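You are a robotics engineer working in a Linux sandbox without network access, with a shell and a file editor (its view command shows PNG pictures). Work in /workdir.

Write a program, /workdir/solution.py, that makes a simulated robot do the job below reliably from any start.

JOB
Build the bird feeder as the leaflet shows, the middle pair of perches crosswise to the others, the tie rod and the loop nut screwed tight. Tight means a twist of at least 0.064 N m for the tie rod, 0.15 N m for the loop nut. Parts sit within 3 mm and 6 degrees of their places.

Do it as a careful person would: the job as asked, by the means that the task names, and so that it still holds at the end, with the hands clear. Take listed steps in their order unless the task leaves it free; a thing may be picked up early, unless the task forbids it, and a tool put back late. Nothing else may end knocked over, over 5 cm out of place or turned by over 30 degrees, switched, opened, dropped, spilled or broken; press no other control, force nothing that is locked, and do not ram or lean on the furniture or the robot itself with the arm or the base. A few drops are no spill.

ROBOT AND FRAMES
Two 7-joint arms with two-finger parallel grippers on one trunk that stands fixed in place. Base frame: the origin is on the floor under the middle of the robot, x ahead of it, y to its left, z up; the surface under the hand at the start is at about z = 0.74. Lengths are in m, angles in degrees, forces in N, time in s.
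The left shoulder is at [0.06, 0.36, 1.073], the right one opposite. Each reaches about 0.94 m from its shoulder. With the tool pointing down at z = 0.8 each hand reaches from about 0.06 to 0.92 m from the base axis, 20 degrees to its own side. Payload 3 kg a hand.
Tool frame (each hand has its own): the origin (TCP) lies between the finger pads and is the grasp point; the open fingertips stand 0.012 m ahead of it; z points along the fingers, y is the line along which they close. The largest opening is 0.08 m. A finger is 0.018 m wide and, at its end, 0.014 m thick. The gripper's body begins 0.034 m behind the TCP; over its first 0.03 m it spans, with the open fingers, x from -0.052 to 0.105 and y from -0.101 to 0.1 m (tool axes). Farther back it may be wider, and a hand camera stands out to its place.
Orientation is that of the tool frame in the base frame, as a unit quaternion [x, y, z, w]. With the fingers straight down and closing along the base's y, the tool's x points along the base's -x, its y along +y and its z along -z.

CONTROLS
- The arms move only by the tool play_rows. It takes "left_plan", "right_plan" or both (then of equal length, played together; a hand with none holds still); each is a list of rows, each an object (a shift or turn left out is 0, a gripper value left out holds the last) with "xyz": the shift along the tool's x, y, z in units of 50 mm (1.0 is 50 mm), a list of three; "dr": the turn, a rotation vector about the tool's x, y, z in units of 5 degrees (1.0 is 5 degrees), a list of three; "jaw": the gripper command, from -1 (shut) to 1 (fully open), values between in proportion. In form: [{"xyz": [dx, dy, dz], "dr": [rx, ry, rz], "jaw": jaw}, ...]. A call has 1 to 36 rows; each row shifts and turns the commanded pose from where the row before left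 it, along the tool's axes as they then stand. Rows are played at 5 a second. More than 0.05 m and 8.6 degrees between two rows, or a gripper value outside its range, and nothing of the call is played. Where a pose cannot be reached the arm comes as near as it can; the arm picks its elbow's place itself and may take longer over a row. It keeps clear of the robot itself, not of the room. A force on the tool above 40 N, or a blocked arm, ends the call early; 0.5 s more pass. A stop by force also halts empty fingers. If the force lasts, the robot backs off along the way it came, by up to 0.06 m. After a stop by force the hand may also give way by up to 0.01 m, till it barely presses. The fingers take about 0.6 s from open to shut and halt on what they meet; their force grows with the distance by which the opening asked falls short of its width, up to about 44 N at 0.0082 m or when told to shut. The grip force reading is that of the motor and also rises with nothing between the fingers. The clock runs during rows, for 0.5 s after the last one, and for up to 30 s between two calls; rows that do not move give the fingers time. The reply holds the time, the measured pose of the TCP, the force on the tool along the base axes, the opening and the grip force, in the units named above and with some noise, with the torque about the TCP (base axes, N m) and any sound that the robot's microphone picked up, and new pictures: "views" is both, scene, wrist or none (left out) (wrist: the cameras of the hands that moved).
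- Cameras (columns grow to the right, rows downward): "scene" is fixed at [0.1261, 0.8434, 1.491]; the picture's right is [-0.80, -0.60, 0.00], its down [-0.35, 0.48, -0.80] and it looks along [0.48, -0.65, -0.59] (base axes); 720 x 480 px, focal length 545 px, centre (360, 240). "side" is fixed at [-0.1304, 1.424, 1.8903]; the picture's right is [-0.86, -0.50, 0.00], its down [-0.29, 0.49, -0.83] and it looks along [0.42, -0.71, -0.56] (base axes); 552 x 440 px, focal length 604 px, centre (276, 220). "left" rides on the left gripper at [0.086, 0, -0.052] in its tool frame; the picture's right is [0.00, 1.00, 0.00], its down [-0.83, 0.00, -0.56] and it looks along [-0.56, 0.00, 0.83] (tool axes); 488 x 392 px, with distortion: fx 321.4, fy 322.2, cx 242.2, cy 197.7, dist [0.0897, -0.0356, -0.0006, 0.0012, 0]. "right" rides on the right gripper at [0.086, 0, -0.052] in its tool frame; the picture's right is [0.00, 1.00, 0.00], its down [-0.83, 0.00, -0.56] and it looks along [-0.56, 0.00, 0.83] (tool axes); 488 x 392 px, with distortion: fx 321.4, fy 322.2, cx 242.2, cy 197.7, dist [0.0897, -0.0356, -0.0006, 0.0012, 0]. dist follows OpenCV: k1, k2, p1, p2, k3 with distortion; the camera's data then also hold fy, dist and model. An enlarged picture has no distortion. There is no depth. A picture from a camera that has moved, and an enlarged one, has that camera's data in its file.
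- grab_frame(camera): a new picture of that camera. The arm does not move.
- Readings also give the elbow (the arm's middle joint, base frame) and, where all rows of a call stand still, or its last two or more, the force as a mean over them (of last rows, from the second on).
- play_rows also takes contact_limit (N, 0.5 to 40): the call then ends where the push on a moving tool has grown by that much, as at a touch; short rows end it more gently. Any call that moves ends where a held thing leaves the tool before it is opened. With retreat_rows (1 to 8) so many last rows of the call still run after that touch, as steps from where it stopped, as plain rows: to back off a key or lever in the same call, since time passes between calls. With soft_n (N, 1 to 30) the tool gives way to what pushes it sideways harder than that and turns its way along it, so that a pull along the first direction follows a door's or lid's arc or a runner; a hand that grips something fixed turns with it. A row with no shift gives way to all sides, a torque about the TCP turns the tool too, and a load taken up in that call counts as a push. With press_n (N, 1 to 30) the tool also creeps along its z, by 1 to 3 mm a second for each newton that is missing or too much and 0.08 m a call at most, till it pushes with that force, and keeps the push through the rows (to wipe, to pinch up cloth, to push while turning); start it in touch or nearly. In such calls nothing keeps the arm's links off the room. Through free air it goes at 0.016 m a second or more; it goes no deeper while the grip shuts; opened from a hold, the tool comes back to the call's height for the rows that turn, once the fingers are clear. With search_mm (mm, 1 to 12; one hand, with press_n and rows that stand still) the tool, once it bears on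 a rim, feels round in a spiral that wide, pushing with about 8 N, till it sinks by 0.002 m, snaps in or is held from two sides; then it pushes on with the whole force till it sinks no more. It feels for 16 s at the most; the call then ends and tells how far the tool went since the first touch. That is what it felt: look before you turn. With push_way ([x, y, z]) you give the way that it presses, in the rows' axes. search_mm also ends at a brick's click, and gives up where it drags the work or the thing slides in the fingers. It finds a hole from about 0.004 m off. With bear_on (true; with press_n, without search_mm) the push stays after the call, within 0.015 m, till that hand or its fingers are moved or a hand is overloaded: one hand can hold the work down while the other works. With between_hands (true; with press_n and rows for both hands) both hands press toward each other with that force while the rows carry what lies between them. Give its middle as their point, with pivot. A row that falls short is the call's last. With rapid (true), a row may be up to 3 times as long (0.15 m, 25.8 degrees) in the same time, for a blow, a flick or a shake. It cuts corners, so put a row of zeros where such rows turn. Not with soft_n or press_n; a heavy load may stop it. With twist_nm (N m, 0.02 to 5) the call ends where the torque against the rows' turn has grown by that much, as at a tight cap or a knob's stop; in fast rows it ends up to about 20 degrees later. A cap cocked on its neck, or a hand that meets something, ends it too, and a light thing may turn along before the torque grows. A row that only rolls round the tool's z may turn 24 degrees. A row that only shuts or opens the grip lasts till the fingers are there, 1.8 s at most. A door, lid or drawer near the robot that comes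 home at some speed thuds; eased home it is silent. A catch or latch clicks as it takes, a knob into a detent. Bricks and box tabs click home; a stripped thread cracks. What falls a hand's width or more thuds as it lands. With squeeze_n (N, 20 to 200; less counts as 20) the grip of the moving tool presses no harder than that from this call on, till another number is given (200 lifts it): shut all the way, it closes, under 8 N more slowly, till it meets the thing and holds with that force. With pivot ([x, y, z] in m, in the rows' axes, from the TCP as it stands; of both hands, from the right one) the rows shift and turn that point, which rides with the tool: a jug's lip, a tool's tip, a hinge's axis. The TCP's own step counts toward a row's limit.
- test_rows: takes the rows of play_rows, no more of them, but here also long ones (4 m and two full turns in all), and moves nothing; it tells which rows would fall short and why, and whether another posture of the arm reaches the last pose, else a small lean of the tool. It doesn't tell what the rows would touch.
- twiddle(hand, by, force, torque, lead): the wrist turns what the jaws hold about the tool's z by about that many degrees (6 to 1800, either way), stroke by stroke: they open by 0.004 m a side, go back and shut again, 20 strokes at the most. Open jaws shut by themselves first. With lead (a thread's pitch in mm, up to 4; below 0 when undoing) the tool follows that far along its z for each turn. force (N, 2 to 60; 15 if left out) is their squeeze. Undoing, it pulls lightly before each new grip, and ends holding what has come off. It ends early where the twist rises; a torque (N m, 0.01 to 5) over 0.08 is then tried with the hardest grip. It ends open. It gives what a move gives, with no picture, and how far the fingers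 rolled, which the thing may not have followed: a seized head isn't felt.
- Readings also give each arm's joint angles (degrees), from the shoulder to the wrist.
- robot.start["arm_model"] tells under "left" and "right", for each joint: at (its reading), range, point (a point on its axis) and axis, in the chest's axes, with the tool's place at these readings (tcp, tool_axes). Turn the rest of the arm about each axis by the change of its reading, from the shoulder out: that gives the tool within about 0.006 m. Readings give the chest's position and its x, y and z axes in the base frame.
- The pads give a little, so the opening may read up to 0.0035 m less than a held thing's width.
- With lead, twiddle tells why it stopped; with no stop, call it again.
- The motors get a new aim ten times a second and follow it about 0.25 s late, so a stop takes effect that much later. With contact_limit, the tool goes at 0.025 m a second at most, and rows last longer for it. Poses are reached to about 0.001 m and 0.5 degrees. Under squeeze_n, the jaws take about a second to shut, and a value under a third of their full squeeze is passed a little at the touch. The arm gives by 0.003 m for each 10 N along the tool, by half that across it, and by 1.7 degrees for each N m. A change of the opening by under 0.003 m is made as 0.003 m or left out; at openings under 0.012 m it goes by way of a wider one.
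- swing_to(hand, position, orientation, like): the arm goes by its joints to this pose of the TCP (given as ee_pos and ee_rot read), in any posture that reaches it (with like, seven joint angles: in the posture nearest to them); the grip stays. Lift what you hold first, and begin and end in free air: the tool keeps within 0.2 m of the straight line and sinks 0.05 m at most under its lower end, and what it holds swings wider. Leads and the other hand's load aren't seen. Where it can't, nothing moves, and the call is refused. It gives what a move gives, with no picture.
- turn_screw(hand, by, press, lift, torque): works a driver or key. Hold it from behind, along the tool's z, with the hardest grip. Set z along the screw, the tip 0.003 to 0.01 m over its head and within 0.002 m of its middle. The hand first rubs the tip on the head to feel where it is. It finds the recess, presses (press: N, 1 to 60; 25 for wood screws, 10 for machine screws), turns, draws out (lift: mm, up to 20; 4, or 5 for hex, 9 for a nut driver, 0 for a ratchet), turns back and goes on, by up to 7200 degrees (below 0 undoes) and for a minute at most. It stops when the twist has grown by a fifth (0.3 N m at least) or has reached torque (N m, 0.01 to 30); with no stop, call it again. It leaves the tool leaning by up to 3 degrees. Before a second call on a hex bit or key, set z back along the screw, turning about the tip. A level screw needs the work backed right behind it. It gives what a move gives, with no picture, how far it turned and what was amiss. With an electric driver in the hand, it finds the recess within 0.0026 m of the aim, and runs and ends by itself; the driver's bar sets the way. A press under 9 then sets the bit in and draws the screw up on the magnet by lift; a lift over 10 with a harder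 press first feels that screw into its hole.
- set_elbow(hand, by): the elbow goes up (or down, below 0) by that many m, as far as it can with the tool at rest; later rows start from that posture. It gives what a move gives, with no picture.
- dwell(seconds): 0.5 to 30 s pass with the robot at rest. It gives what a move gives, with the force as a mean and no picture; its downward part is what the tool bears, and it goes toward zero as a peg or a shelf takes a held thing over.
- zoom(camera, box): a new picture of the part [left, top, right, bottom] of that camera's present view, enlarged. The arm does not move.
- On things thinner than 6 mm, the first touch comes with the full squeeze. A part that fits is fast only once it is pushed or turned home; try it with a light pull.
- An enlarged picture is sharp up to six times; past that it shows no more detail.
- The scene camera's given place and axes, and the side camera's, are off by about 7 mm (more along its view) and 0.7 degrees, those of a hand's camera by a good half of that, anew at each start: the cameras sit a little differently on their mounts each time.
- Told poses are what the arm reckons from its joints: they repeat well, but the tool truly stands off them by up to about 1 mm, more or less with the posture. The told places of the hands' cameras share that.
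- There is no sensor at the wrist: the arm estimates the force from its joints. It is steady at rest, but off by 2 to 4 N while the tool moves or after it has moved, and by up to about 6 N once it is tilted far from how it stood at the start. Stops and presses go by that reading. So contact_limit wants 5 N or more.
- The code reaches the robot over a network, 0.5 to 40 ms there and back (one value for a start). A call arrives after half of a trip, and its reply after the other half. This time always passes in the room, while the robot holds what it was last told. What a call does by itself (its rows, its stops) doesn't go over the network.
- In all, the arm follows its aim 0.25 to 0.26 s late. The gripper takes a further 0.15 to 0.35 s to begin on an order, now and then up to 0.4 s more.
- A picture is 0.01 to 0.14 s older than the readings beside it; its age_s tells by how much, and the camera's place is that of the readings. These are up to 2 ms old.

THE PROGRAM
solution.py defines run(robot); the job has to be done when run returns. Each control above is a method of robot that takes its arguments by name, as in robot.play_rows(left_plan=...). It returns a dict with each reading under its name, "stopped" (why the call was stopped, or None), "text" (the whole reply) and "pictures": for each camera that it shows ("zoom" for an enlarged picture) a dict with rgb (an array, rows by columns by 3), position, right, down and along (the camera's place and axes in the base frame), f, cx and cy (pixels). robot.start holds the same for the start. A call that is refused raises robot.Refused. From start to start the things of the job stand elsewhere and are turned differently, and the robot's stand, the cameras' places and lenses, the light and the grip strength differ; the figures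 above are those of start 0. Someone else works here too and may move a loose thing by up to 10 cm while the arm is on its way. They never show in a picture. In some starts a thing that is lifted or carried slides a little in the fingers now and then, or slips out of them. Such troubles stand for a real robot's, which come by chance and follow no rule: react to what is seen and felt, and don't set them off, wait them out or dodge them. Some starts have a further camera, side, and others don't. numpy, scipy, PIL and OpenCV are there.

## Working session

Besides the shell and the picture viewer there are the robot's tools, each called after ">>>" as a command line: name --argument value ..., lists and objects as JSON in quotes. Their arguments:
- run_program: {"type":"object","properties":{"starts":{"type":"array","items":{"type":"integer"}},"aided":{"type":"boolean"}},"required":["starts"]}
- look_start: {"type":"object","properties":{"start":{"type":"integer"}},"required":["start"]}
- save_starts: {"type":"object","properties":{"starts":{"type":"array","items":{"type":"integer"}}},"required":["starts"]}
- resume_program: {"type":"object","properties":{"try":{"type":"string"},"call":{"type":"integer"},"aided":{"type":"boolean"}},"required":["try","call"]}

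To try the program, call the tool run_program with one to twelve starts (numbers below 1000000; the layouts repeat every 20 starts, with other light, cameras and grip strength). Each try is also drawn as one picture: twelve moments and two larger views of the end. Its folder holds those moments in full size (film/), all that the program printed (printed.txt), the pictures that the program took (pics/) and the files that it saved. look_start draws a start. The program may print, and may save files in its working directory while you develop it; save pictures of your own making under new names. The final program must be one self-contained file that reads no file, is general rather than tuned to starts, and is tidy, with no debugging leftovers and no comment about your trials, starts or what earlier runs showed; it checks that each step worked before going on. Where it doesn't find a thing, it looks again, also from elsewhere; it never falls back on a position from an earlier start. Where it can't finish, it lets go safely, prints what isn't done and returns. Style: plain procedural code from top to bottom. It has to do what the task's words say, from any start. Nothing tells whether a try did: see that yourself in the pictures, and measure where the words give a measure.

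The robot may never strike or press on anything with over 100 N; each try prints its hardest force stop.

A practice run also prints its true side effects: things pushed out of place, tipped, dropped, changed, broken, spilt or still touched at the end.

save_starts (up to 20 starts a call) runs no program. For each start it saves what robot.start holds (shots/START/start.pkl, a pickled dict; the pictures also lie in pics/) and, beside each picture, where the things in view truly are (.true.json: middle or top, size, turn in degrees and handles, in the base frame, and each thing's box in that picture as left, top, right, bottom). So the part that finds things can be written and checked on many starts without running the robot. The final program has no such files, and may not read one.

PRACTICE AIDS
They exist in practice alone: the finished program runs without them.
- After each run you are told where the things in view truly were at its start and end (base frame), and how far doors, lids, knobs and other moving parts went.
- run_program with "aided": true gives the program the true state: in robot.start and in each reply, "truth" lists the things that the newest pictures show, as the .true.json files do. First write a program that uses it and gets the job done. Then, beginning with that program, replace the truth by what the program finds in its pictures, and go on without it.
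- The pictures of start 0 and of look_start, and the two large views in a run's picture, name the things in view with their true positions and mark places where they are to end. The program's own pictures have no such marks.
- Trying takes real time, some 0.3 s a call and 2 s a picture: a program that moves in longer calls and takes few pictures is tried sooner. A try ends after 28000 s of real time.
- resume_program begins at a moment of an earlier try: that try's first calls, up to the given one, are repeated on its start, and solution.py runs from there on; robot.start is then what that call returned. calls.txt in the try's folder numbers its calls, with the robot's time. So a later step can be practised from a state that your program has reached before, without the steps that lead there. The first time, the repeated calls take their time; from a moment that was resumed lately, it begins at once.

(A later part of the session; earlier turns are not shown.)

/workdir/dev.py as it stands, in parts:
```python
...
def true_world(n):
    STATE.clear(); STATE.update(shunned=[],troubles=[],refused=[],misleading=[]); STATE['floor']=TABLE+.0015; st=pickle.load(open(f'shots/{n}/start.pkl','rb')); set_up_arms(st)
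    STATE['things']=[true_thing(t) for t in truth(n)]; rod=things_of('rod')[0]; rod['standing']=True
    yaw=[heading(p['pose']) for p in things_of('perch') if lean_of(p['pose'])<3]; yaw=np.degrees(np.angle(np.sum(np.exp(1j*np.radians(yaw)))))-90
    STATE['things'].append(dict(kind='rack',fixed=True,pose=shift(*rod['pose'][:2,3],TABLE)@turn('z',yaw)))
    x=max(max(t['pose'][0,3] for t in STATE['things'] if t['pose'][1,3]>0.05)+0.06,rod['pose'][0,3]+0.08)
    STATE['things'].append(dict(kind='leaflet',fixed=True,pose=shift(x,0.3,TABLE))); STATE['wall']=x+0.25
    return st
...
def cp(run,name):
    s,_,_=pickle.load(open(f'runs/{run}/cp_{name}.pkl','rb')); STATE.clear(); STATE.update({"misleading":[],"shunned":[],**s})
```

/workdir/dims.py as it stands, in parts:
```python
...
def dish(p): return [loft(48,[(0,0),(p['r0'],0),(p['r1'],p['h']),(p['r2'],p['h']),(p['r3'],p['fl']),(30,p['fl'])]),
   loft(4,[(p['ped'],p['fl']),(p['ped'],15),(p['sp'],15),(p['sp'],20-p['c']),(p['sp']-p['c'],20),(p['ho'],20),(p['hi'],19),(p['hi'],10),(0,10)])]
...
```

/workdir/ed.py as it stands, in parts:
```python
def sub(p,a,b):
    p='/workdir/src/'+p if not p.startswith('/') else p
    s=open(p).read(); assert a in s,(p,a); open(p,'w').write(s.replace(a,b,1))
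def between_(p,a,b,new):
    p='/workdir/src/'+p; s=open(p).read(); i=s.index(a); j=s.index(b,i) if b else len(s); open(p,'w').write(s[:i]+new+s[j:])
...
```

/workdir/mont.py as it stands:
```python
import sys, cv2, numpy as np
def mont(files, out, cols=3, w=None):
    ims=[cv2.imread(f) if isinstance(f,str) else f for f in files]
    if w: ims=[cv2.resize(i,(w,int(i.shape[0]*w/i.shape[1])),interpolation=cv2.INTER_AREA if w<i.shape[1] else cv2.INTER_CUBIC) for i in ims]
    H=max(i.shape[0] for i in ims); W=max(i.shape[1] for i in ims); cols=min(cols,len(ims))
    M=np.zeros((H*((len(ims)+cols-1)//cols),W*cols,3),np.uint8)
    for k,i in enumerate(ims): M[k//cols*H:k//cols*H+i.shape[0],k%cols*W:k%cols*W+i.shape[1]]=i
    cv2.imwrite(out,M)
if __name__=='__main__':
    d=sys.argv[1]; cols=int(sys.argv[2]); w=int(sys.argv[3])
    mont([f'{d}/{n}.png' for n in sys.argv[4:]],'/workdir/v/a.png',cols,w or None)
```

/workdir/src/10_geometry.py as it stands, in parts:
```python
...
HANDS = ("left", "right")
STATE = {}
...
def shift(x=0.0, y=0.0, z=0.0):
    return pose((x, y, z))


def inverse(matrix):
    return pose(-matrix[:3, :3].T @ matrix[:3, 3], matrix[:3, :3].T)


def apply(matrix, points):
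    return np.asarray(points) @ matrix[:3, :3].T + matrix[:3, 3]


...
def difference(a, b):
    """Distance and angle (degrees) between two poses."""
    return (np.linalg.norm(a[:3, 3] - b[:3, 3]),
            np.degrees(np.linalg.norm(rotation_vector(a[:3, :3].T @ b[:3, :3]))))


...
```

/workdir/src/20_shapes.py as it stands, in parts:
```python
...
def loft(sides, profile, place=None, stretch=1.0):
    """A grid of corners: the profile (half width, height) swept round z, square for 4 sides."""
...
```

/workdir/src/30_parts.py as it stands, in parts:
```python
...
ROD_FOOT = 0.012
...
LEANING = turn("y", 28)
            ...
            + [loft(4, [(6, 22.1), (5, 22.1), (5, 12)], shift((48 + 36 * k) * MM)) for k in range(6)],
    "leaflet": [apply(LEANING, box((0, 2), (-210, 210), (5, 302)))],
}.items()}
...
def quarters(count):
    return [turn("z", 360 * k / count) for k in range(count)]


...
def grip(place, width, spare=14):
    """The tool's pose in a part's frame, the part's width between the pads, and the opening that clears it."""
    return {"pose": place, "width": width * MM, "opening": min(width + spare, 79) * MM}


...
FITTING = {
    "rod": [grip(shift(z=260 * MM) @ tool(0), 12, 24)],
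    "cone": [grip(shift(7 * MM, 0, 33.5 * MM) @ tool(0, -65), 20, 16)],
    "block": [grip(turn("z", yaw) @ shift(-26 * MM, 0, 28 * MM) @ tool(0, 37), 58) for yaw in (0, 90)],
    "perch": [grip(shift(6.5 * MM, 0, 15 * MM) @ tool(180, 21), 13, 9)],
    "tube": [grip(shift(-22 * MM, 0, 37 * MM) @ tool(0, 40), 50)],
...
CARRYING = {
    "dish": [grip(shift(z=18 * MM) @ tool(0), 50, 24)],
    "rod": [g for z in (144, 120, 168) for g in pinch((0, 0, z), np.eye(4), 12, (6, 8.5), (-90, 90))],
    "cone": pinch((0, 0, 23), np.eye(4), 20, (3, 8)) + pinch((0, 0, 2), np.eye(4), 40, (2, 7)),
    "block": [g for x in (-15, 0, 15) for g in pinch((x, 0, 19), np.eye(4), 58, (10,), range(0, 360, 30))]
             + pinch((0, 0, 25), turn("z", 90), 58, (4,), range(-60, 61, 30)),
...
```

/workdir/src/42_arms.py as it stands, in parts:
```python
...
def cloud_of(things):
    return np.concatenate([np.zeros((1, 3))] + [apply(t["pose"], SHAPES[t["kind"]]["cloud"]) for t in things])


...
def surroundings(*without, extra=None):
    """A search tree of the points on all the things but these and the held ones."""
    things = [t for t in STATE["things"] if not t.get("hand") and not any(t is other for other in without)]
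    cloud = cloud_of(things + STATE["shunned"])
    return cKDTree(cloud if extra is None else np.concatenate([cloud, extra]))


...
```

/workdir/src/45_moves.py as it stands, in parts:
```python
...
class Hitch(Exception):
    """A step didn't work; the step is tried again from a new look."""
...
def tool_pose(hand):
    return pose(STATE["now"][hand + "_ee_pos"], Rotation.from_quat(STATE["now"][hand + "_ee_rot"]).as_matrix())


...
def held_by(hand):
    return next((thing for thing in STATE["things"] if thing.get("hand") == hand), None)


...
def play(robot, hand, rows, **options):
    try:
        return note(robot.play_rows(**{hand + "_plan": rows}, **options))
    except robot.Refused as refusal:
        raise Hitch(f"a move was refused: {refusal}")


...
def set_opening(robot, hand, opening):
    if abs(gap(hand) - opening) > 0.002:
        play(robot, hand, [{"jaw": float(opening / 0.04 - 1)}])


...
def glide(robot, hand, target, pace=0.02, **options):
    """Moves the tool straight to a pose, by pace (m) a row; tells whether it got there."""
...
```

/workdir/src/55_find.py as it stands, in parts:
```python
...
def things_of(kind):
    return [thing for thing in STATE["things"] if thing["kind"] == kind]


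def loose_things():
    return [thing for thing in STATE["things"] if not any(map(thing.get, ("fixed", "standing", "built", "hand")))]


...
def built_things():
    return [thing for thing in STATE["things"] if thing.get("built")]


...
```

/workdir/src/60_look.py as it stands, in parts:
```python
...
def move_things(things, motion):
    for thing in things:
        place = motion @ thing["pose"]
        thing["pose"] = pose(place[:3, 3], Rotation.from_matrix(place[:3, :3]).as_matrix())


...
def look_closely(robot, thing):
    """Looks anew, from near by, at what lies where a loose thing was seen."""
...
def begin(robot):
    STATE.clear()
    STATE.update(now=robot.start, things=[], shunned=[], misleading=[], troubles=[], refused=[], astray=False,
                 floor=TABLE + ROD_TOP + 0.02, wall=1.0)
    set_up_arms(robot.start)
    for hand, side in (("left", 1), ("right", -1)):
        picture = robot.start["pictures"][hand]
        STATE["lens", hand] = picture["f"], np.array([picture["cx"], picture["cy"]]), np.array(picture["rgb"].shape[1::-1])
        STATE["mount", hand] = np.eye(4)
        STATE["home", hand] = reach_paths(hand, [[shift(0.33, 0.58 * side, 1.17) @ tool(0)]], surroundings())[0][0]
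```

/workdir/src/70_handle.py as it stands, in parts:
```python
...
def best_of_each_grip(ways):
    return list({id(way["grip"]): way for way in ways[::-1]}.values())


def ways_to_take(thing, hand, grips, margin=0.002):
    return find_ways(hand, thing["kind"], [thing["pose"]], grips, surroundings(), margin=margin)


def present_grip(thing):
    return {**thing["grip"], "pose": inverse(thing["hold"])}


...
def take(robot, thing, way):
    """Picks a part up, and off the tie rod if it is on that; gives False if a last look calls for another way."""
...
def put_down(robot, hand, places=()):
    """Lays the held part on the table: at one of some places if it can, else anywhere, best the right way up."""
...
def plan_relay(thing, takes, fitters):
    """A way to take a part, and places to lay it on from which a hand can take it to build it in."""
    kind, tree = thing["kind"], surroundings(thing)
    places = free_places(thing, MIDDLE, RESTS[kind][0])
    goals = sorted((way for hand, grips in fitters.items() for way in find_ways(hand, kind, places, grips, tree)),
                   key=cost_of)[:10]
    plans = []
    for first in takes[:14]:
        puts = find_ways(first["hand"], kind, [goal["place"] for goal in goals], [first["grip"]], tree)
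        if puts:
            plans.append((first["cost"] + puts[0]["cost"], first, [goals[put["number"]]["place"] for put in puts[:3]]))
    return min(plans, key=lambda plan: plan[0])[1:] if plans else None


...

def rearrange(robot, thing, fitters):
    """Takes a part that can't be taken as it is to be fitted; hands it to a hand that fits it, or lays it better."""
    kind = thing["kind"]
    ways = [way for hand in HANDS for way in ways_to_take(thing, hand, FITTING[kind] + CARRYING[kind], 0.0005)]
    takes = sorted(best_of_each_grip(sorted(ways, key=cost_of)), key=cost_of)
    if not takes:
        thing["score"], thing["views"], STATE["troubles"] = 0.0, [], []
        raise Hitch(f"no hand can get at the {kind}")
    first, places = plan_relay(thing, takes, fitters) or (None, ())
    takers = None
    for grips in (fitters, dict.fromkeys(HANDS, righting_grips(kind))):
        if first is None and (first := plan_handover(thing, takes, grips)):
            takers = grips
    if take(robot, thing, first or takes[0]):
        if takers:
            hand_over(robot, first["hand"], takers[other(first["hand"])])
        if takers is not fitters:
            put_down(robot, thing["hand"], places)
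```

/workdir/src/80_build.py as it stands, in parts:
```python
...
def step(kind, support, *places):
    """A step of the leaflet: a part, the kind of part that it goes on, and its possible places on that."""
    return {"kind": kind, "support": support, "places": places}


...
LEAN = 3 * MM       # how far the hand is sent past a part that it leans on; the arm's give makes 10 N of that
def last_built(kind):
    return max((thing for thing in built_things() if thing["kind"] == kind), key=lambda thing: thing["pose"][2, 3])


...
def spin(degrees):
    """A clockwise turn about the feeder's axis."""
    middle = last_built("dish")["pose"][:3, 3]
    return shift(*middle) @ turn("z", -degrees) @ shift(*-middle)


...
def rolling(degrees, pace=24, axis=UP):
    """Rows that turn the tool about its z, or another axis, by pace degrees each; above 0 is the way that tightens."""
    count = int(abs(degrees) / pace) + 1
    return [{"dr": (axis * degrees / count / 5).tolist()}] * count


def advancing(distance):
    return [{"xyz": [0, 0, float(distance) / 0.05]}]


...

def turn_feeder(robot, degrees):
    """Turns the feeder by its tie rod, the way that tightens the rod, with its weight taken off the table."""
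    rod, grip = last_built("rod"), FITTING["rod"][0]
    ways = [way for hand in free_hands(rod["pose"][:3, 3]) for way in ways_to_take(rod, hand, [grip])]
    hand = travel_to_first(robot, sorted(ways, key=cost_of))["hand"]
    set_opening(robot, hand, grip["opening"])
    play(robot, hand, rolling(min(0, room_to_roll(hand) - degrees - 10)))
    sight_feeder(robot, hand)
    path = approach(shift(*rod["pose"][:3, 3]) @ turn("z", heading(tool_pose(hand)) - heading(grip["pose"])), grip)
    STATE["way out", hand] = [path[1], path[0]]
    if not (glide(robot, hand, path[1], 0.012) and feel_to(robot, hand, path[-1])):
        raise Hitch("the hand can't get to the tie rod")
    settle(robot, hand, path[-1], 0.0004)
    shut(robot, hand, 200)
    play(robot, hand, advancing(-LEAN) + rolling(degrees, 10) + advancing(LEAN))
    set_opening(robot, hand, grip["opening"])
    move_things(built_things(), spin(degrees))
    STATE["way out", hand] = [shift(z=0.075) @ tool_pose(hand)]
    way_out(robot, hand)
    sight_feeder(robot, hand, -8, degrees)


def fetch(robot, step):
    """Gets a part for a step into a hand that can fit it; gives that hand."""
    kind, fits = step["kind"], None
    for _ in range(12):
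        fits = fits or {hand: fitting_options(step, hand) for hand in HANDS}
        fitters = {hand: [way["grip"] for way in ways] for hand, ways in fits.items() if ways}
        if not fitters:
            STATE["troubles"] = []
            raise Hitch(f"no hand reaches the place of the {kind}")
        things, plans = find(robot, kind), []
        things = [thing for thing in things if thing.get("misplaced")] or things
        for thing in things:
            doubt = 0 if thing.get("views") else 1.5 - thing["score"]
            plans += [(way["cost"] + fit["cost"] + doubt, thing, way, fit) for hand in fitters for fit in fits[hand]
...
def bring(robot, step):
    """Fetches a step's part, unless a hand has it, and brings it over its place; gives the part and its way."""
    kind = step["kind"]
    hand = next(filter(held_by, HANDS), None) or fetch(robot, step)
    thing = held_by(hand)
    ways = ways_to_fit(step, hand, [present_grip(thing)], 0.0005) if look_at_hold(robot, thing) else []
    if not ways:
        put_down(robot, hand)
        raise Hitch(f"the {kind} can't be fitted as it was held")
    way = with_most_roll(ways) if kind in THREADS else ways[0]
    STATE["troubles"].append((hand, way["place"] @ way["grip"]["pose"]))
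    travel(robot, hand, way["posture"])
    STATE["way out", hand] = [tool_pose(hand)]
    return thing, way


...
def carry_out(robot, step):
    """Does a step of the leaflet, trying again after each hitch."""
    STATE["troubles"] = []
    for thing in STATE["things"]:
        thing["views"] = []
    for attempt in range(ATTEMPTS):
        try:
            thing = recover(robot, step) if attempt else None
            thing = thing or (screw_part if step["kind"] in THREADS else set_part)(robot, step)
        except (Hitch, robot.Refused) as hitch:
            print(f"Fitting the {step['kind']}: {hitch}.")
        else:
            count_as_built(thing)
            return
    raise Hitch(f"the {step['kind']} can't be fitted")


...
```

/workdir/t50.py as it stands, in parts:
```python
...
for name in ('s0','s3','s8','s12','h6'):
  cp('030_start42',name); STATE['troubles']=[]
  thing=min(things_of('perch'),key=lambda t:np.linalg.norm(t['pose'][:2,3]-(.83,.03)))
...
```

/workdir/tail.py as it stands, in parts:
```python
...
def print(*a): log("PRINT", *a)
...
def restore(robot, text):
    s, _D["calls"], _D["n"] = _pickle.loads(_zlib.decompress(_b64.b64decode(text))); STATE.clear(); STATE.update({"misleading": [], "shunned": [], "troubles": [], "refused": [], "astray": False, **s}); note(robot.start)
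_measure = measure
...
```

View /workdir/shots/2/pics/000_scene.png

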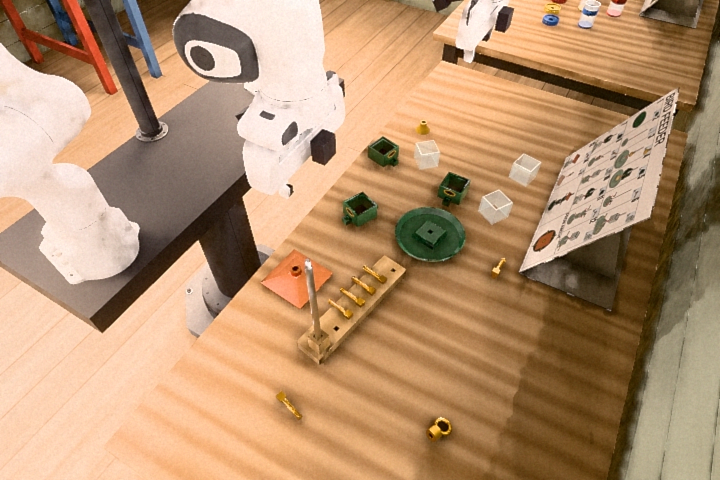

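```bash
cd /workdir && cat > t51.py <<'EOF'
from dev import *
for n in map(int,sys.argv[1:]):
    st=true_world(n); STATE['now']=st; dish=things_of('dish')[0]; dish['built']=True
    feeder=[dish]
    t0=time.time()
    loose=loose_things()
    before={id(t):[len(ways_to_take(t,h,FITTING[t['kind']]+CARRYING[t['kind']],.0005)) for h in HANDS] for t in loose}
    t1=time.time()
    rod=things_of('rod')[0]; rod['pose']=dish['pose']@shift(z=ROD_FOOT)
    STATE['shunned']=[dict(kind='block',pose=dish['pose']@shift(z=.015+.039*k)@q) for k in range(6) for q in quarters(4)[:1]]
    out=[]
    for t in loose:
        ws=[ways_to_take(t,h,FITTING[t['kind']]+CARRYING[t['kind']],.0005) for h in HANDS]
        a=[len(w) for w in ws]
        if sum(a)<14: out.append(f"{t['kind']}{t['pose'][:2,3].round(2).tolist()} {before[id(t)]}->{a} c{min([w['cost'] for x in ws for w in x],default=9):.1f}")
    print(n,dish['pose'][:2,3].round(2),len(loose),'; '.join(out),f'{t1-t0:.0f}s',flush=True)
EOF
(python3 t51.py 0 1 2 3 4 5 6 7 8 9 > /tmp/a.txt 2>&1 &  python3 t51.py 10 11 12 13 14 15 16 17 18 19 > /tmp/b.txt 2>&1; wait); cat /tmp/a.txt /tmp/b.txt
```

```text
0 [0.6  0.03] 14 perch[0.65, -0.31] [0, 2]->[0, 9] c0.9 4s
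1 [ 0.61 -0.05] 14 perch[0.65, -0.43] [0, 2]->[0, 9] c0.9 4s
2 [0.66 0.05] 14 perch[0.83, 0.02] [5, 3]->[0, 0] c9.0 4s
3 [ 0.47 -0.  ] 14 perch[0.58, 0.09] [15, 19]->[7, 0] c0.6 4s
4 [ 0.44 -0.05] 14 perch[0.66, -0.27] [2, 2]->[0, 8] c0.9 4s
5 [0.52 0.08] 14 perch[0.7, 0.08] [20, 13]->[3, 1] c0.6 5s
6 [0.61 0.25] 14 perch[0.71, -0.22] [1, 2]->[2, 9] c0.8 4s
7 [0.42 0.07] 14 perch[0.69, -0.24] [1, 2]->[0, 8] c0.8 4s
8 [0.54 0.01] 14 perch[0.61, -0.23] [2, 3]->[0, 4] c1.5 4s
9 [0.44 0.  ] 14 perch[0.6, 0.03] [11, 17]->[4, 4] c0.7; perch[0.56, -0.3] [2, 1]->[1, 9] c1.1 4s
10 [0.49 0.06] 14 perch[0.76, -0.15] [0, 6]->[0, 7] c0.8; perch[0.74, -0.28] [0, 2]->[0, 9] c0.8 4s
11 [0.39 0.12] 14 block[0.22, 0.25] [3, 30]->[0, 10] c1.2; perch[0.53, 0.2] [14, 13]->[10, 0] c0.8; perch[0.59, 0.04] [3, 4]->[2, 5] c0.6; tube[0.24, 0.4] [7, 4]->[7, 0] c0.8 4s
12 [0.41 0.01] 14 perch[0.6, -0.17] [3, 1]->[2, 10] c0.9 4s
13 [ 0.51 -0.05] 14 perch[0.64, -0.05] [27, 29]->[2, 8] c0.6; perch[0.6, -0.4] [0, 2]->[0, 9] c1.0 4s
14 [0.41 0.11] 14 perch[0.47, -0.01] [28, 30]->[3, 5] c0.7 4s
15 [0.61 0.02] 14  5s
16 [0.62 0.1 ] 14 perch[0.79, -0.01] [5, 4]->[0, 4] c0.7; perch[0.63, -0.26] [2, 1]->[3, 9] c0.9 4s
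17 [ 0.42 -0.11] 14 perch[0.75, -0.19] [1, 2]->[1, 9] c0.8 4s
18 [0.51 0.07] 14 perch[0.57, -0.13] [4, 4]->[0, 4] c1.5 5s
19 [0.4  0.18] 14  5s
```

```bash
cd /workdir && cat ed.py && cat > e50.py <<'EOF'
from ed import *
sub(P,'''    "leaflet": [apply(LEANING''','''    "site": [loft(48, [(90, 0), (90, 110), (41, 110), (41, 210), (6, 210), (6, 300), (0, 300)])],
    "leaflet": [apply(LEANING''')
sub(H,'''def present_grip(thing):''','''def ways_to_move(thing):
    """For each grip the easiest way in which either hand can pick a part up."""
    grips = FITTING[thing["kind"]] + CARRYING[thing["kind"]]
    ways = [way for hand in HANDS for way in ways_to_take(thing, hand, grips, 0.0005)]
    return sorted(best_of_each_grip(sorted(ways, key=cost_of)), key=cost_of)


def site():
    """The room that the feeder takes while it is being built."""
    return [{"kind": "site", "pose": dish["pose"]} for dish in things_of("dish") if dish.get("built")]


def present_grip(thing):''')
sub(H,'''    kind, tree = thing["kind"], surroundings(thing)
    places = free_places''','''    kind, tree = thing["kind"], surroundings(thing, extra=cloud_of(site()))
    places = free_places''')
between_(H,'''def rearrange(robot, thing, fitters):''','''    first, places = plan_relay''','''def rearrange(robot, thing, takes, fitters):
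    """Takes a part that can't be taken as it is to be fitted; hands it to a hand that fits it, or lays it better."""
    kind = thing["kind"]
''')
EOF
python3 e50.py; grep -n "def rearrange" -A8 src/70_handle.py
cat > t51.py <<'EOF'
from dev import *
for n in map(int,sys.argv[1:]):
    st=true_world(n); STATE['now']=st; dish=things_of('dish')[0]; dish['built']=True
    STATE["area"] = Delaunay([thing["pose"][:2, 3] for thing in STATE["things"] if thing["kind"] != "leaflet"])
    t0=time.time(); out=[]
    for t in loose_things():
        STATE['shunned']=site(); a=len(ways_to_move(t)); STATE['shunned']=[]
        if a<3:
            takes=ways_to_move(t); r=plan_relay(t,takes,dict.fromkeys(HANDS,FITTING[t['kind']]))
            out.append(f"{t['kind']}{t['pose'][:3,3].round(2).tolist()} {len(takes)}->{a} {r and r[1][0][:2,3].round(2).tolist()}")
    print(n,dish['pose'][:2,3].round(2),'; '.join(out),f'{time.time()-t0:.0f}s',flush=True)
EOF
(python3 t51.py 0 1 2 3 4 5 6 7 8 9 > /tmp/a.txt 2>&1 &  python3 t51.py 10 11 12 13 14 15 16 17 18 19 > /tmp/b.txt 2>&1; wait); cat /tmp/a.txt /tmp/b.txt
```

```text
def sub(p,a,b):
    p='/workdir/src/'+p if not p.startswith('/') else p
    s=open(p).read(); assert a in s,(p,a); open(p,'w').write(s.replace(a,b,1))
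def between_(p,a,b,new):
    p='/workdir/src/'+p; s=open(p).read(); i=s.index(a); j=s.index(b,i) if b else len(s); open(p,'w').write(s[:i]+new+s[j:])
L='60_look.py'; M='45_moves.py'; A='42_arms.py'; H='70_handle.py'; B='80_build.py'; P='30_parts.py'; F='55_find.py'; E='50_edges.py'
309:def rearrange(robot, thing, takes, fitters):
310-    """Takes a part that can't be taken as it is to be fitted; hands it to a hand that fits it, or lays it better."""
311-    kind = thing["kind"]
312-    first, places = plan_relay(thing, takes, fitters) or (None, ())
313-    takers = None
314-    for grips in (fitters, dict.fromkeys(HANDS, righting_grips(kind))):
315-        if first is None and (first := plan_handover(thing, takes, grips)):
316-            takers = grips
317-    if take(robot, thing, first or takes[0]):
0 [0.6  0.03] perch[0.65, -0.31, 0.76] 2->2 None 6s
1 [ 0.61 -0.05] perch[0.65, -0.43, 0.76] 2->2 None 6s
2 [0.66 0.05] perch[0.83, 0.02, 0.75] 5->0 [0.64, 0.36]; perch[0.64, -0.13, 0.76] 22->2 [0.64, 0.32] 6s
3 [ 0.47 -0.  ]  5s
4 [ 0.44 -0.05] perch[0.66, -0.27, 0.76] 3->2 None 6s
5 [0.52 0.08] perch[0.7, 0.08, 0.75] 23->1 [0.52, -0.22] 6s
6 [0.61 0.25] perch[0.71, -0.22, 0.76] 2->2 None 6s
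7 [0.42 0.07] perch[0.69, -0.24, 0.76] 3->2 None 6s
8 [0.54 0.01]  5s
9 [0.44 0.  ] perch[0.56, -0.3, 0.76] 3->1 None 6s
10 [0.49 0.06] perch[0.74, -0.28, 0.76] 2->2 None 5s
11 [0.39 0.12] perch[0.53, 0.2, 0.75] 15->2 None; block[0.4, 0.28, 0.74] 18->2 [0.36, 0.28]; perch[0.51, -0.2, 0.76] 2->0 None 7s
12 [0.41 0.01] perch[0.6, -0.17, 0.76] 3->2 None 5s
13 [ 0.51 -0.05] perch[0.6, -0.4, 0.76] 2->2 None 5s
14 [0.41 0.11] block[0.23, 0.09, 0.74] 27->0 [0.56, 0.1]; perch[0.47, -0.01, 0.75] 32->1 [0.54, 0.22]; perch[0.53, -0.27, 0.76] 3->2 None 8s
15 [0.61 0.02]  6s
16 [0.62 0.1 ] perch[0.79, -0.01, 0.75] 5->2 None; perch[0.63, -0.26, 0.76] 2->2 None 6s
17 [ 0.42 -0.11] perch[0.75, -0.19, 0.76] 2->2 None 6s
18 [0.51 0.07]  5s
19 [0.4  0.18]  6s
```

```bash
cd /workdir && cat > e51.py <<'EOF'
from ed import *
sub(H,'''{"kind": "site", "pose": dish["pose"]}''','''{"kind": "site", "pose": dish["pose"], "fixed": True}''')
sub(B,'''def turn_feeder(robot, degrees):
    """Turns the feeder by its tie rod, the way that tightens the rod, with its weight taken off the table."""''',
'''def turn_feeder(robot, degrees, offset=(0.0, 0.0)):
    """Turns the feeder by its tie rod, the way that tightens the rod, and shifts it, with its weight off the table."""''')
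sub(B,'''    play(robot, hand, advancing(-LEAN) + rolling(degrees, 10) + advancing(LEAN))
    set_opening(robot, hand, grip["opening"])
    move_things(built_things(), spin(degrees))
''','''    play(robot, hand, advancing(-LEAN) + rolling(degrees, 10) + advancing(LEAN))
    if any(offset):
        start = tool_pose(hand)
        for stop in (shift(z=3 * LEAN), shift(*offset, 3 * LEAN), shift(*offset)):
            glide(robot, hand, stop @ start, 0.003)
    set_opening(robot, hand, grip["opening"])
    move_things(built_things() + in_dish(), shift(*offset) @ spin(degrees))
''')
sub(B,'''def turn_feeder(''','''def in_dish():
    """The loose things that have fallen into the dish."""
    return [thing for thing in loose_things() if difference(thing["pose"], last_built("dish")["pose"])[0] < 0.075]


def turn_feeder(''')
sub(B,'''def fetch(robot, step):''','''def make_way(robot, thing):
    """Turns or shifts the feeder so that a hand can get at a part that lies in it, by it or behind it."""
    moved, middle = built_things() + in_dish(), last_built("dish")["pose"][:3, 3]
    kinds, tree = {part["kind"] for part in built_things()}, surroundings(*moved)
    offsets = [way[:3, 0] * size for size in (0.04, 0.08, 0.12) for way in quarters(8)]
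    offsets = [offset[:2] for offset in offsets if STATE["area"].find_simplex((middle + offset)[:2]) >= 0
               and tree.query(np.linspace(middle + offset / 4, middle + offset))[0].min() > 0.09]
    motions = [(degrees, (0.0, 0.0)) for degrees in (45, 90, 135, 180)] + [(0, offset) for offset in offsets]
    if "rod" in kinds and "roof" not in kinds and np.linalg.norm(thing["pose"][:3, 3] - middle) < 0.3:
        for degrees, offset in motions:
            motion = shift(*offset) @ spin(degrees)
            move_things(moved, motion)
            helps = len(ways_to_move(thing)) > 1
            move_things(moved, inverse(motion))
            if helps:
                turn_feeder(robot, degrees, offset)
                thing["views"] = []
                return
    thing["score"], thing["views"] = 0.0, []
    raise Hitch(f"no hand can get at the {thing['kind']}")


def cut_off_parts():
    """The loose parts that a hand can get at now, but none could once the feeder stands."""
    things = STATE["things"]
    STATE["things"] = [thing for thing in things if thing["kind"] != "rod"] + site()
    parts = [thing for thing in loose_things() if not ways_to_move(thing)]
    STATE["things"] = things
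    return [thing for thing in parts if ways_to_move(thing)]


def clear_site(robot):
    """Lays the parts that the feeder would cut off where the hands can get at them; gives up after a few tries."""
    while STATE["clearings"] < 6 and (parts := cut_off_parts()):
        STATE["clearings"] += 1
        thing = max(parts, key=lambda part: bool(part.get("views")))
        if not thing.get("views"):
            look_closely(robot, thing)
        elif plan := plan_relay(thing, ways_to_move(thing), dict.fromkeys(HANDS, FITTING[thing["kind"]])):
            if take(robot, thing, plan[0]):
                put_down(robot, thing["hand"], plan[1])
        else:
            break


def fetch(robot, step):''')
sub(B,'''    kind, fits = step["kind"], None
    for _ in range(12):''','''    kind, fits = step["kind"], None
    if kind == "rod":
        clear_site(robot)
    for _ in range(12):''')
sub(B,'''        else:
            rearrange(robot, thing, fitters)
''','''        elif takes := ways_to_move(thing):
            rearrange(robot, thing, takes, fitters)
        elif STATE["troubles"]:
            STATE["troubles"], fits = [], None
        else:
            make_way(robot, thing)
            fits = None
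''')
sub(B,'''    kind = step["kind"]
    hand = next(filter(held_by, HANDS), None) or fetch(robot, step)''','''    kind = step["kind"]
    for hand in filter(held_by, HANDS):
        if held_by(hand)["kind"] != kind:
            put_down(robot, hand)
    hand = next(filter(held_by, HANDS), None) or fetch(robot, step)''')
sub(L,'''refused=[], astray=False,
                 floor''','''refused=[], astray=False,
                 clearings=0, floor''')
sub(B,'''        except (Hitch, robot.Refused) as hitch:
            print(f"Fitting''','''        except (Hitch, robot.Refused, ValueError, IndexError) as hitch:
            print(f"Fitting''')
EOF
python3 e51.py; sed -i 's/"refused": \[\], "astray": False/"refused": [], "clearings": 0, "astray": False/' tail.py
cat > t52.py <<'EOF'
exec(open('dev.py').read())
cp('030_start42','s0'); STATE['troubles']=[]; t0=time.time()
print([(t['kind'],t['pose'][:3,3]) for t in cut_off_parts()],time.time()-t0)
def turn_feeder(robot,d,o): print('turn',d,o)
for name in ('s3','s12','h6'):
  cp('030_start42',name); STATE['troubles']=[]; t0=time.time()
  thing=min(things_of('perch'),key=lambda t:np.linalg.norm(t['pose'][:2,3]-(.83,.03)))
  try: make_way(None,thing)
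  except Hitch as h: print(h)
  print(time.time()-t0)
for r in sorted(glob.glob('runs/030_*')+glob.glob('runs/028_*')):
  cp(r[5:],'s0'); STATE['troubles']=[]
  print(r,[(t['kind'],t['pose'][:3,3].round(2),bool(plan_relay(t, ways_to_move(t), dict.fromkeys(HANDS, FITTING[t["kind"]])))) for t in cut_off_parts()],[t['pose'][:2,3].round(2) for t in things_of('nut')])
EOF
python3 t52.py; grep -n "114" runs/030_start42/log.txt | head
```

```text
[('perch', array([0.83  , 0.0151, 0.7515]))] 5.805328130722046
turn 0 [-0.12  0.  ]
1.3734955787658691
no hand can get at the perch
1.9371192455291748
no hand can get at the perch
1.828533411026001
runs/028_start34 [('block', array([0.23, 0.09, 0.74]), True)] [array([ 0.3 , -0.24])]
runs/028_start35 [] [array([ 0.84, -0.3 ])]
runs/028_start36 [] [array([ 0.74, -0.16])]
runs/028_start37 [] [array([ 0.55, -0.47])]
runs/028_start38 [] [array([ 0.42, -0.35])]
runs/028_start39 [] [array([ 0.34, -0.13])]
runs/030_start40 [] [array([ 0.42, -0.38])]
runs/030_start42 [('perch', array([0.83, 0.02, 0.75]), True)] [array([ 0.86, -0.36])]
runs/030_start44 [] [array([ 0.53, -0.32])]
runs/030_start46 [] [array([ 0.57, -0.31])]
runs/030_start49 [] [array([ 0.36, -0.4 ])]
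runs/030_start50 [] [array([ 0.45, -0.36])]
runs/030_start51 [] [array([ 0.26, -0.24])]
runs/030_start54 [('block', array([0.23, 0.09, 0.74]), True)] [array([ 0.3 , -0.24])]
3:[114s c45 v19]     fit rod [19] 0.78 [0.4 0.9 0. ] [ 0.1 -0.1  0. ]
4:[114s c45 v19]     fit rod [19] 0.78 [0. 0. 0.] [-0.  0.  0.]
5:[114s c45 v19]   sharpen right rod err [-1.4 -1.2 -0.2] lean 0.1/0 yaw 49.8/-100.0
30:[217s c114 v23]   ! twiddle the twist at the wrist rose to the torque asked for fingers rolled: 64.0 strokes: 3 stopped: the twist at the wrist rose to the torque asked for
135:[502s c282 v58]   support err [-0.4  0.4 -0.4] lean 0.0/0 yaw 114.1/114.0
140:[504s c285 v60]   support err [-0.5  0.  -0.5] lean 0.0/0 yaw 114.1/114.0
164:[558s c319 v68]   support err [0.7 0.7 0.5] lean 0.0/0 yaw 114.5/114.0
170:[569s c330 v69]   seated True err [0.5 0.5 0.6] lean 0.2/0 yaw 114.7/25.0
187:[610s c353 v75]   support err [-0.2 -1.1 -0.3] lean 0.0/0 yaw 114.6/25.0
191:[610s c355 v76]   support err [-0.4 -1.1 -0.1] lean 0.0/0 yaw 114.9/25.0
```

```bash
cd /workdir && cat > t52.py <<'EOF'
exec(open('dev.py').read())
for name in ('s12','h6'):
  cp('030_start42',name); STATE['troubles']=[]; t0=time.time()
  thing=min(things_of('perch'),key=lambda t:np.linalg.norm(t['pose'][:2,3]-(.83,.03)))
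  moved, middle = built_things() + in_dish(), last_built("dish")["pose"][:3, 3]; tree=surroundings(*moved)
  print(middle,tree.query(middle)[0])
  for size in (.04,.08,.12,.16):
    row=[]
    for way in quarters(8):
      o=way[:3,0]*size; inside_=STATE["area"].find_simplex((middle + o)[:2]) >= 0; room=tree.query(np.linspace(middle + o / 4, middle + o))[0].min()
      ns=[]
      for d in (0,45):
        m=shift(*o)@spin(d); move_things(moved,m); ns.append(len(ways_to_move(thing))); move_things(moved,inverse(m))
      row.append(f"{int(inside_)}/{room:.2f}/{ns}")
    print(size,' '.join(row))
EOF
python3 t52.py; grep -n "doesn't go into" -B22 runs/030_start42/log.txt | cut -c1-170 | head -60
```

```text
[0.6634 0.0478 0.741 ] 0.12276521598503214
0.04 1/0.12/[0, 0] 1/0.11/[0, 0] 1/0.11/[0, 0] 1/0.13/[0, 0] 1/0.12/[0, 0] 1/0.09/[0, 0] 1/0.08/[0, 0] 1/0.10/[0, 0]
0.08 1/0.09/[0, 0] 1/0.07/[0, 0] 1/0.09/[0, 0] 1/0.13/[0, 0] 1/0.11/[0, 0] 1/0.06/[0, 0] 1/0.04/[0, 0] 1/0.09/[0, 0]
0.12 1/0.05/[0, 0] 1/0.03/[0, 0] 1/0.07/[0, 0] 1/0.14/[1, 1] 1/0.11/[0, 0] 1/0.04/[0, 2] 1/0.00/[0, 5] 1/0.09/[0, 0]
0.16 1/0.01/[0, 0] 1/0.00/[0, 0] 1/0.07/[1, 1] 1/0.14/[1, 1] 1/0.11/[2, 1] 1/0.04/[5, 5] 1/0.00/[5, 5] 1/0.09/[0, 0]
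[0.6634 0.0467 0.74  ] 0.12169418940114358
0.04 1/0.12/[0, 0] 1/0.11/[0, 0] 1/0.11/[0, 0] 1/0.13/[0, 0] 1/0.11/[0, 0] 1/0.09/[0, 0] 1/0.08/[0, 0] 1/0.10/[0, 0]
0.08 1/0.09/[0, 0] 1/0.07/[0, 0] 1/0.09/[0, 0] 1/0.13/[0, 0] 1/0.11/[0, 0] 1/0.06/[0, 0] 1/0.04/[0, 0] 1/0.09/[0, 0]
0.12 1/0.05/[0, 0] 1/0.03/[0, 0] 1/0.07/[0, 0] 1/0.14/[1, 1] 1/0.11/[0, 0] 1/0.04/[0, 2] 1/0.00/[0, 4] 1/0.09/[0, 0]
0.16 1/0.01/[0, 0] 1/0.00/[0, 0] 1/0.07/[1, 1] 1/0.14/[1, 1] 1/0.11/[2, 1] 1/0.04/[5, 5] 1/0.00/[2, 5] 1/0.09/[0, 0]
317-[852s c523 v114]     fit perch [113, 114] 0.89 [ 3.5 -0.4 -0.2] [-0.4 -0.1  0.3]
318-[852s c523 v114]     fit perch [114] 0.94 [-0. -0.  0.] [0. 0. 0.]
319-[852s c523 v114]   sharpen left perch err [ 2.4 -0.4 -0.6] lean 2.3/2 yaw 170.0/170.0
320-[860s c529 v114]   grasp left perch 0.0131
321-[862s c531 v115]     fit perch [115] 0.68 [ 2.9 -0.1  0.1] [0.6 4.4 0.9]
322-[862s c531 v115]   hold err [ 0.   0.7 -0.4] lean 1.8/3 yaw 168.7/169.0
323-[872s c534 v115]   watcher right [ 0.4244 -0.0176  1.0464] perch way 114
324-[873s c536 v116]     fit block [116] 0.86 [0.4 0.5 0.4] [0.1 0.1 0. ]
325-[873s c537 v117]     fit block [117] 0.73 [ 0.2 -0.6 -1.7] [-0.  -0.1 -0.2]
326-[873s c537 v117]     fit perch [116, 117] 0.49 [ 2.8 -0.3  0.4] [0.5 4.  0.4]
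327-[873s c537 v117]     fit perch [116, 117] 0.80 [ 2.4 -0.2 -1.9] [-0.1  0.9  0.5]
328-[873s c537 v117]   hold err [0.4 0.  0.8] lean 3.3/4 yaw 114.1/114.0
329-[873s c537 v117]   support err [0.6 0.  0.5] lean 0.0/0 yaw 113.6/-67.0
330-[875s c539 v118]     fit block [118] 0.92 [ 0.1 -0.1  0.3] [ 0.1  0.2 -0.1]
331-[875s c540 v119]     fit block [119] 0.78 [ 0.1 -0.4 -1.9] [-0.  -0.1 -0.1]
332-[875s c540 v119]     fit perch [118, 119] 0.72 [-0.3  0.2 -0.1] [-0.1 -0.   0.1]
333-[875s c540 v119]   hold err [0.9 0.6 0.9] lean 0.5/3 yaw 114.1/114.0
334-[875s c540 v119]   support err [0.7 0.1 0.8] lean 0.0/0 yaw 113.6/-67.0
335-[877s c543 v119]   ! play_rows stopped in row 3 (left hand): the force on the tool changed by as much as was asked; the c 
336-[882s c548 v119]   ! play_rows stopped in row 4 (left hand): the force on the tool changed by as much as was asked; the c 
337-[884s c549 v119]   ! play_rows stopped in row 4 (left hand): the force on the tool changed by as much as was asked; the c 
338-[885s c549 v119]   descend False [ 0.6 -0.1  9.5] [-1.2, 0.4, 0.4]
339:[885s c549 v119] PRINT Fitting the perch: the perch doesn't go into its seat.
340-[885s c549 v119] checkpoint h1 cpu 122 real 1088
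341-[903s c555 v121]   located err [-2.1  0.1  0. ] lean 0.0/0 yaw -156.6/113.0
342-[903s c556 v122]     fit perch [122] 0.92 [-0.   0.1 -0.5] [ 0.5  0.1 -0.2]
343-[903s c556 v122]   hold err [-0.4 -0.1  0.1] lean 22.0/22 yaw 179.6/179.0
344-[912s c559 v122]   watcher right [ 0.4237 -0.0164  1.0453] perch way 113
345-[914s c561 v123]     fit block [123] 0.87 [ 1.3 -2.   1.3] [ 0.1 -0.   1. ]
346-[914s c562 v124]     fit block [124] 0.73 [-0.7 -0.1 -1.6] [-0.  -0.1 -0.1]
347-[914s c562 v124]     fit perch [123, 124] 0.83 [ 0.7  0.  -0.4] [ 0.2  0.3 -0.3]
348-[914s c562 v124]   hold err [0.6 1.  0.3] lean 0.4/2 yaw 113.1/113.0
349-[914s c562 v124]   support err [0.8 1.1 0.7] lean 0.0/0 yaw 114.0/-66.0
350-[915s c564 v125]     fit block [125] 0.95 [ 0.1  0.7 -0.3] [0.1 0.1 0.2]
351-[915s c565 v126]     fit block [126] 0.73 [-0.6 -0.5 -1.3] [ 0.1 -0.1 -0.3]
352-[915s c565 v126]     fit perch [125, 126] 0.79 [ 0.2  0.2 -0.6] [ 0.3  0.3 -0.3]
353-[915s c565 v126]   hold err [0.1 0.9 1.2] lean 0.2/2 yaw 114.0/114.0
354-[915s c565 v126]   support err [0.1 0.9 0.4] lean 0.0/0 yaw 114.2/-66.0
355-[921s c572 v126]   ! play_rows stopped in row 4 (left hand): the force on the tool changed by as much as was asked; the c 
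356-[922s c573 v126]   ! play_rows stopped in row 4 (left hand): the force on the tool changed by as much as was asked; the c 
357-[924s c573 v126]   descend False [ 0.2 -0.   6.2] [-3.2, 1.3, -0.8]
358:[924s c573 v126] PRINT Fitting the perch: the perch doesn't go into its seat.
```

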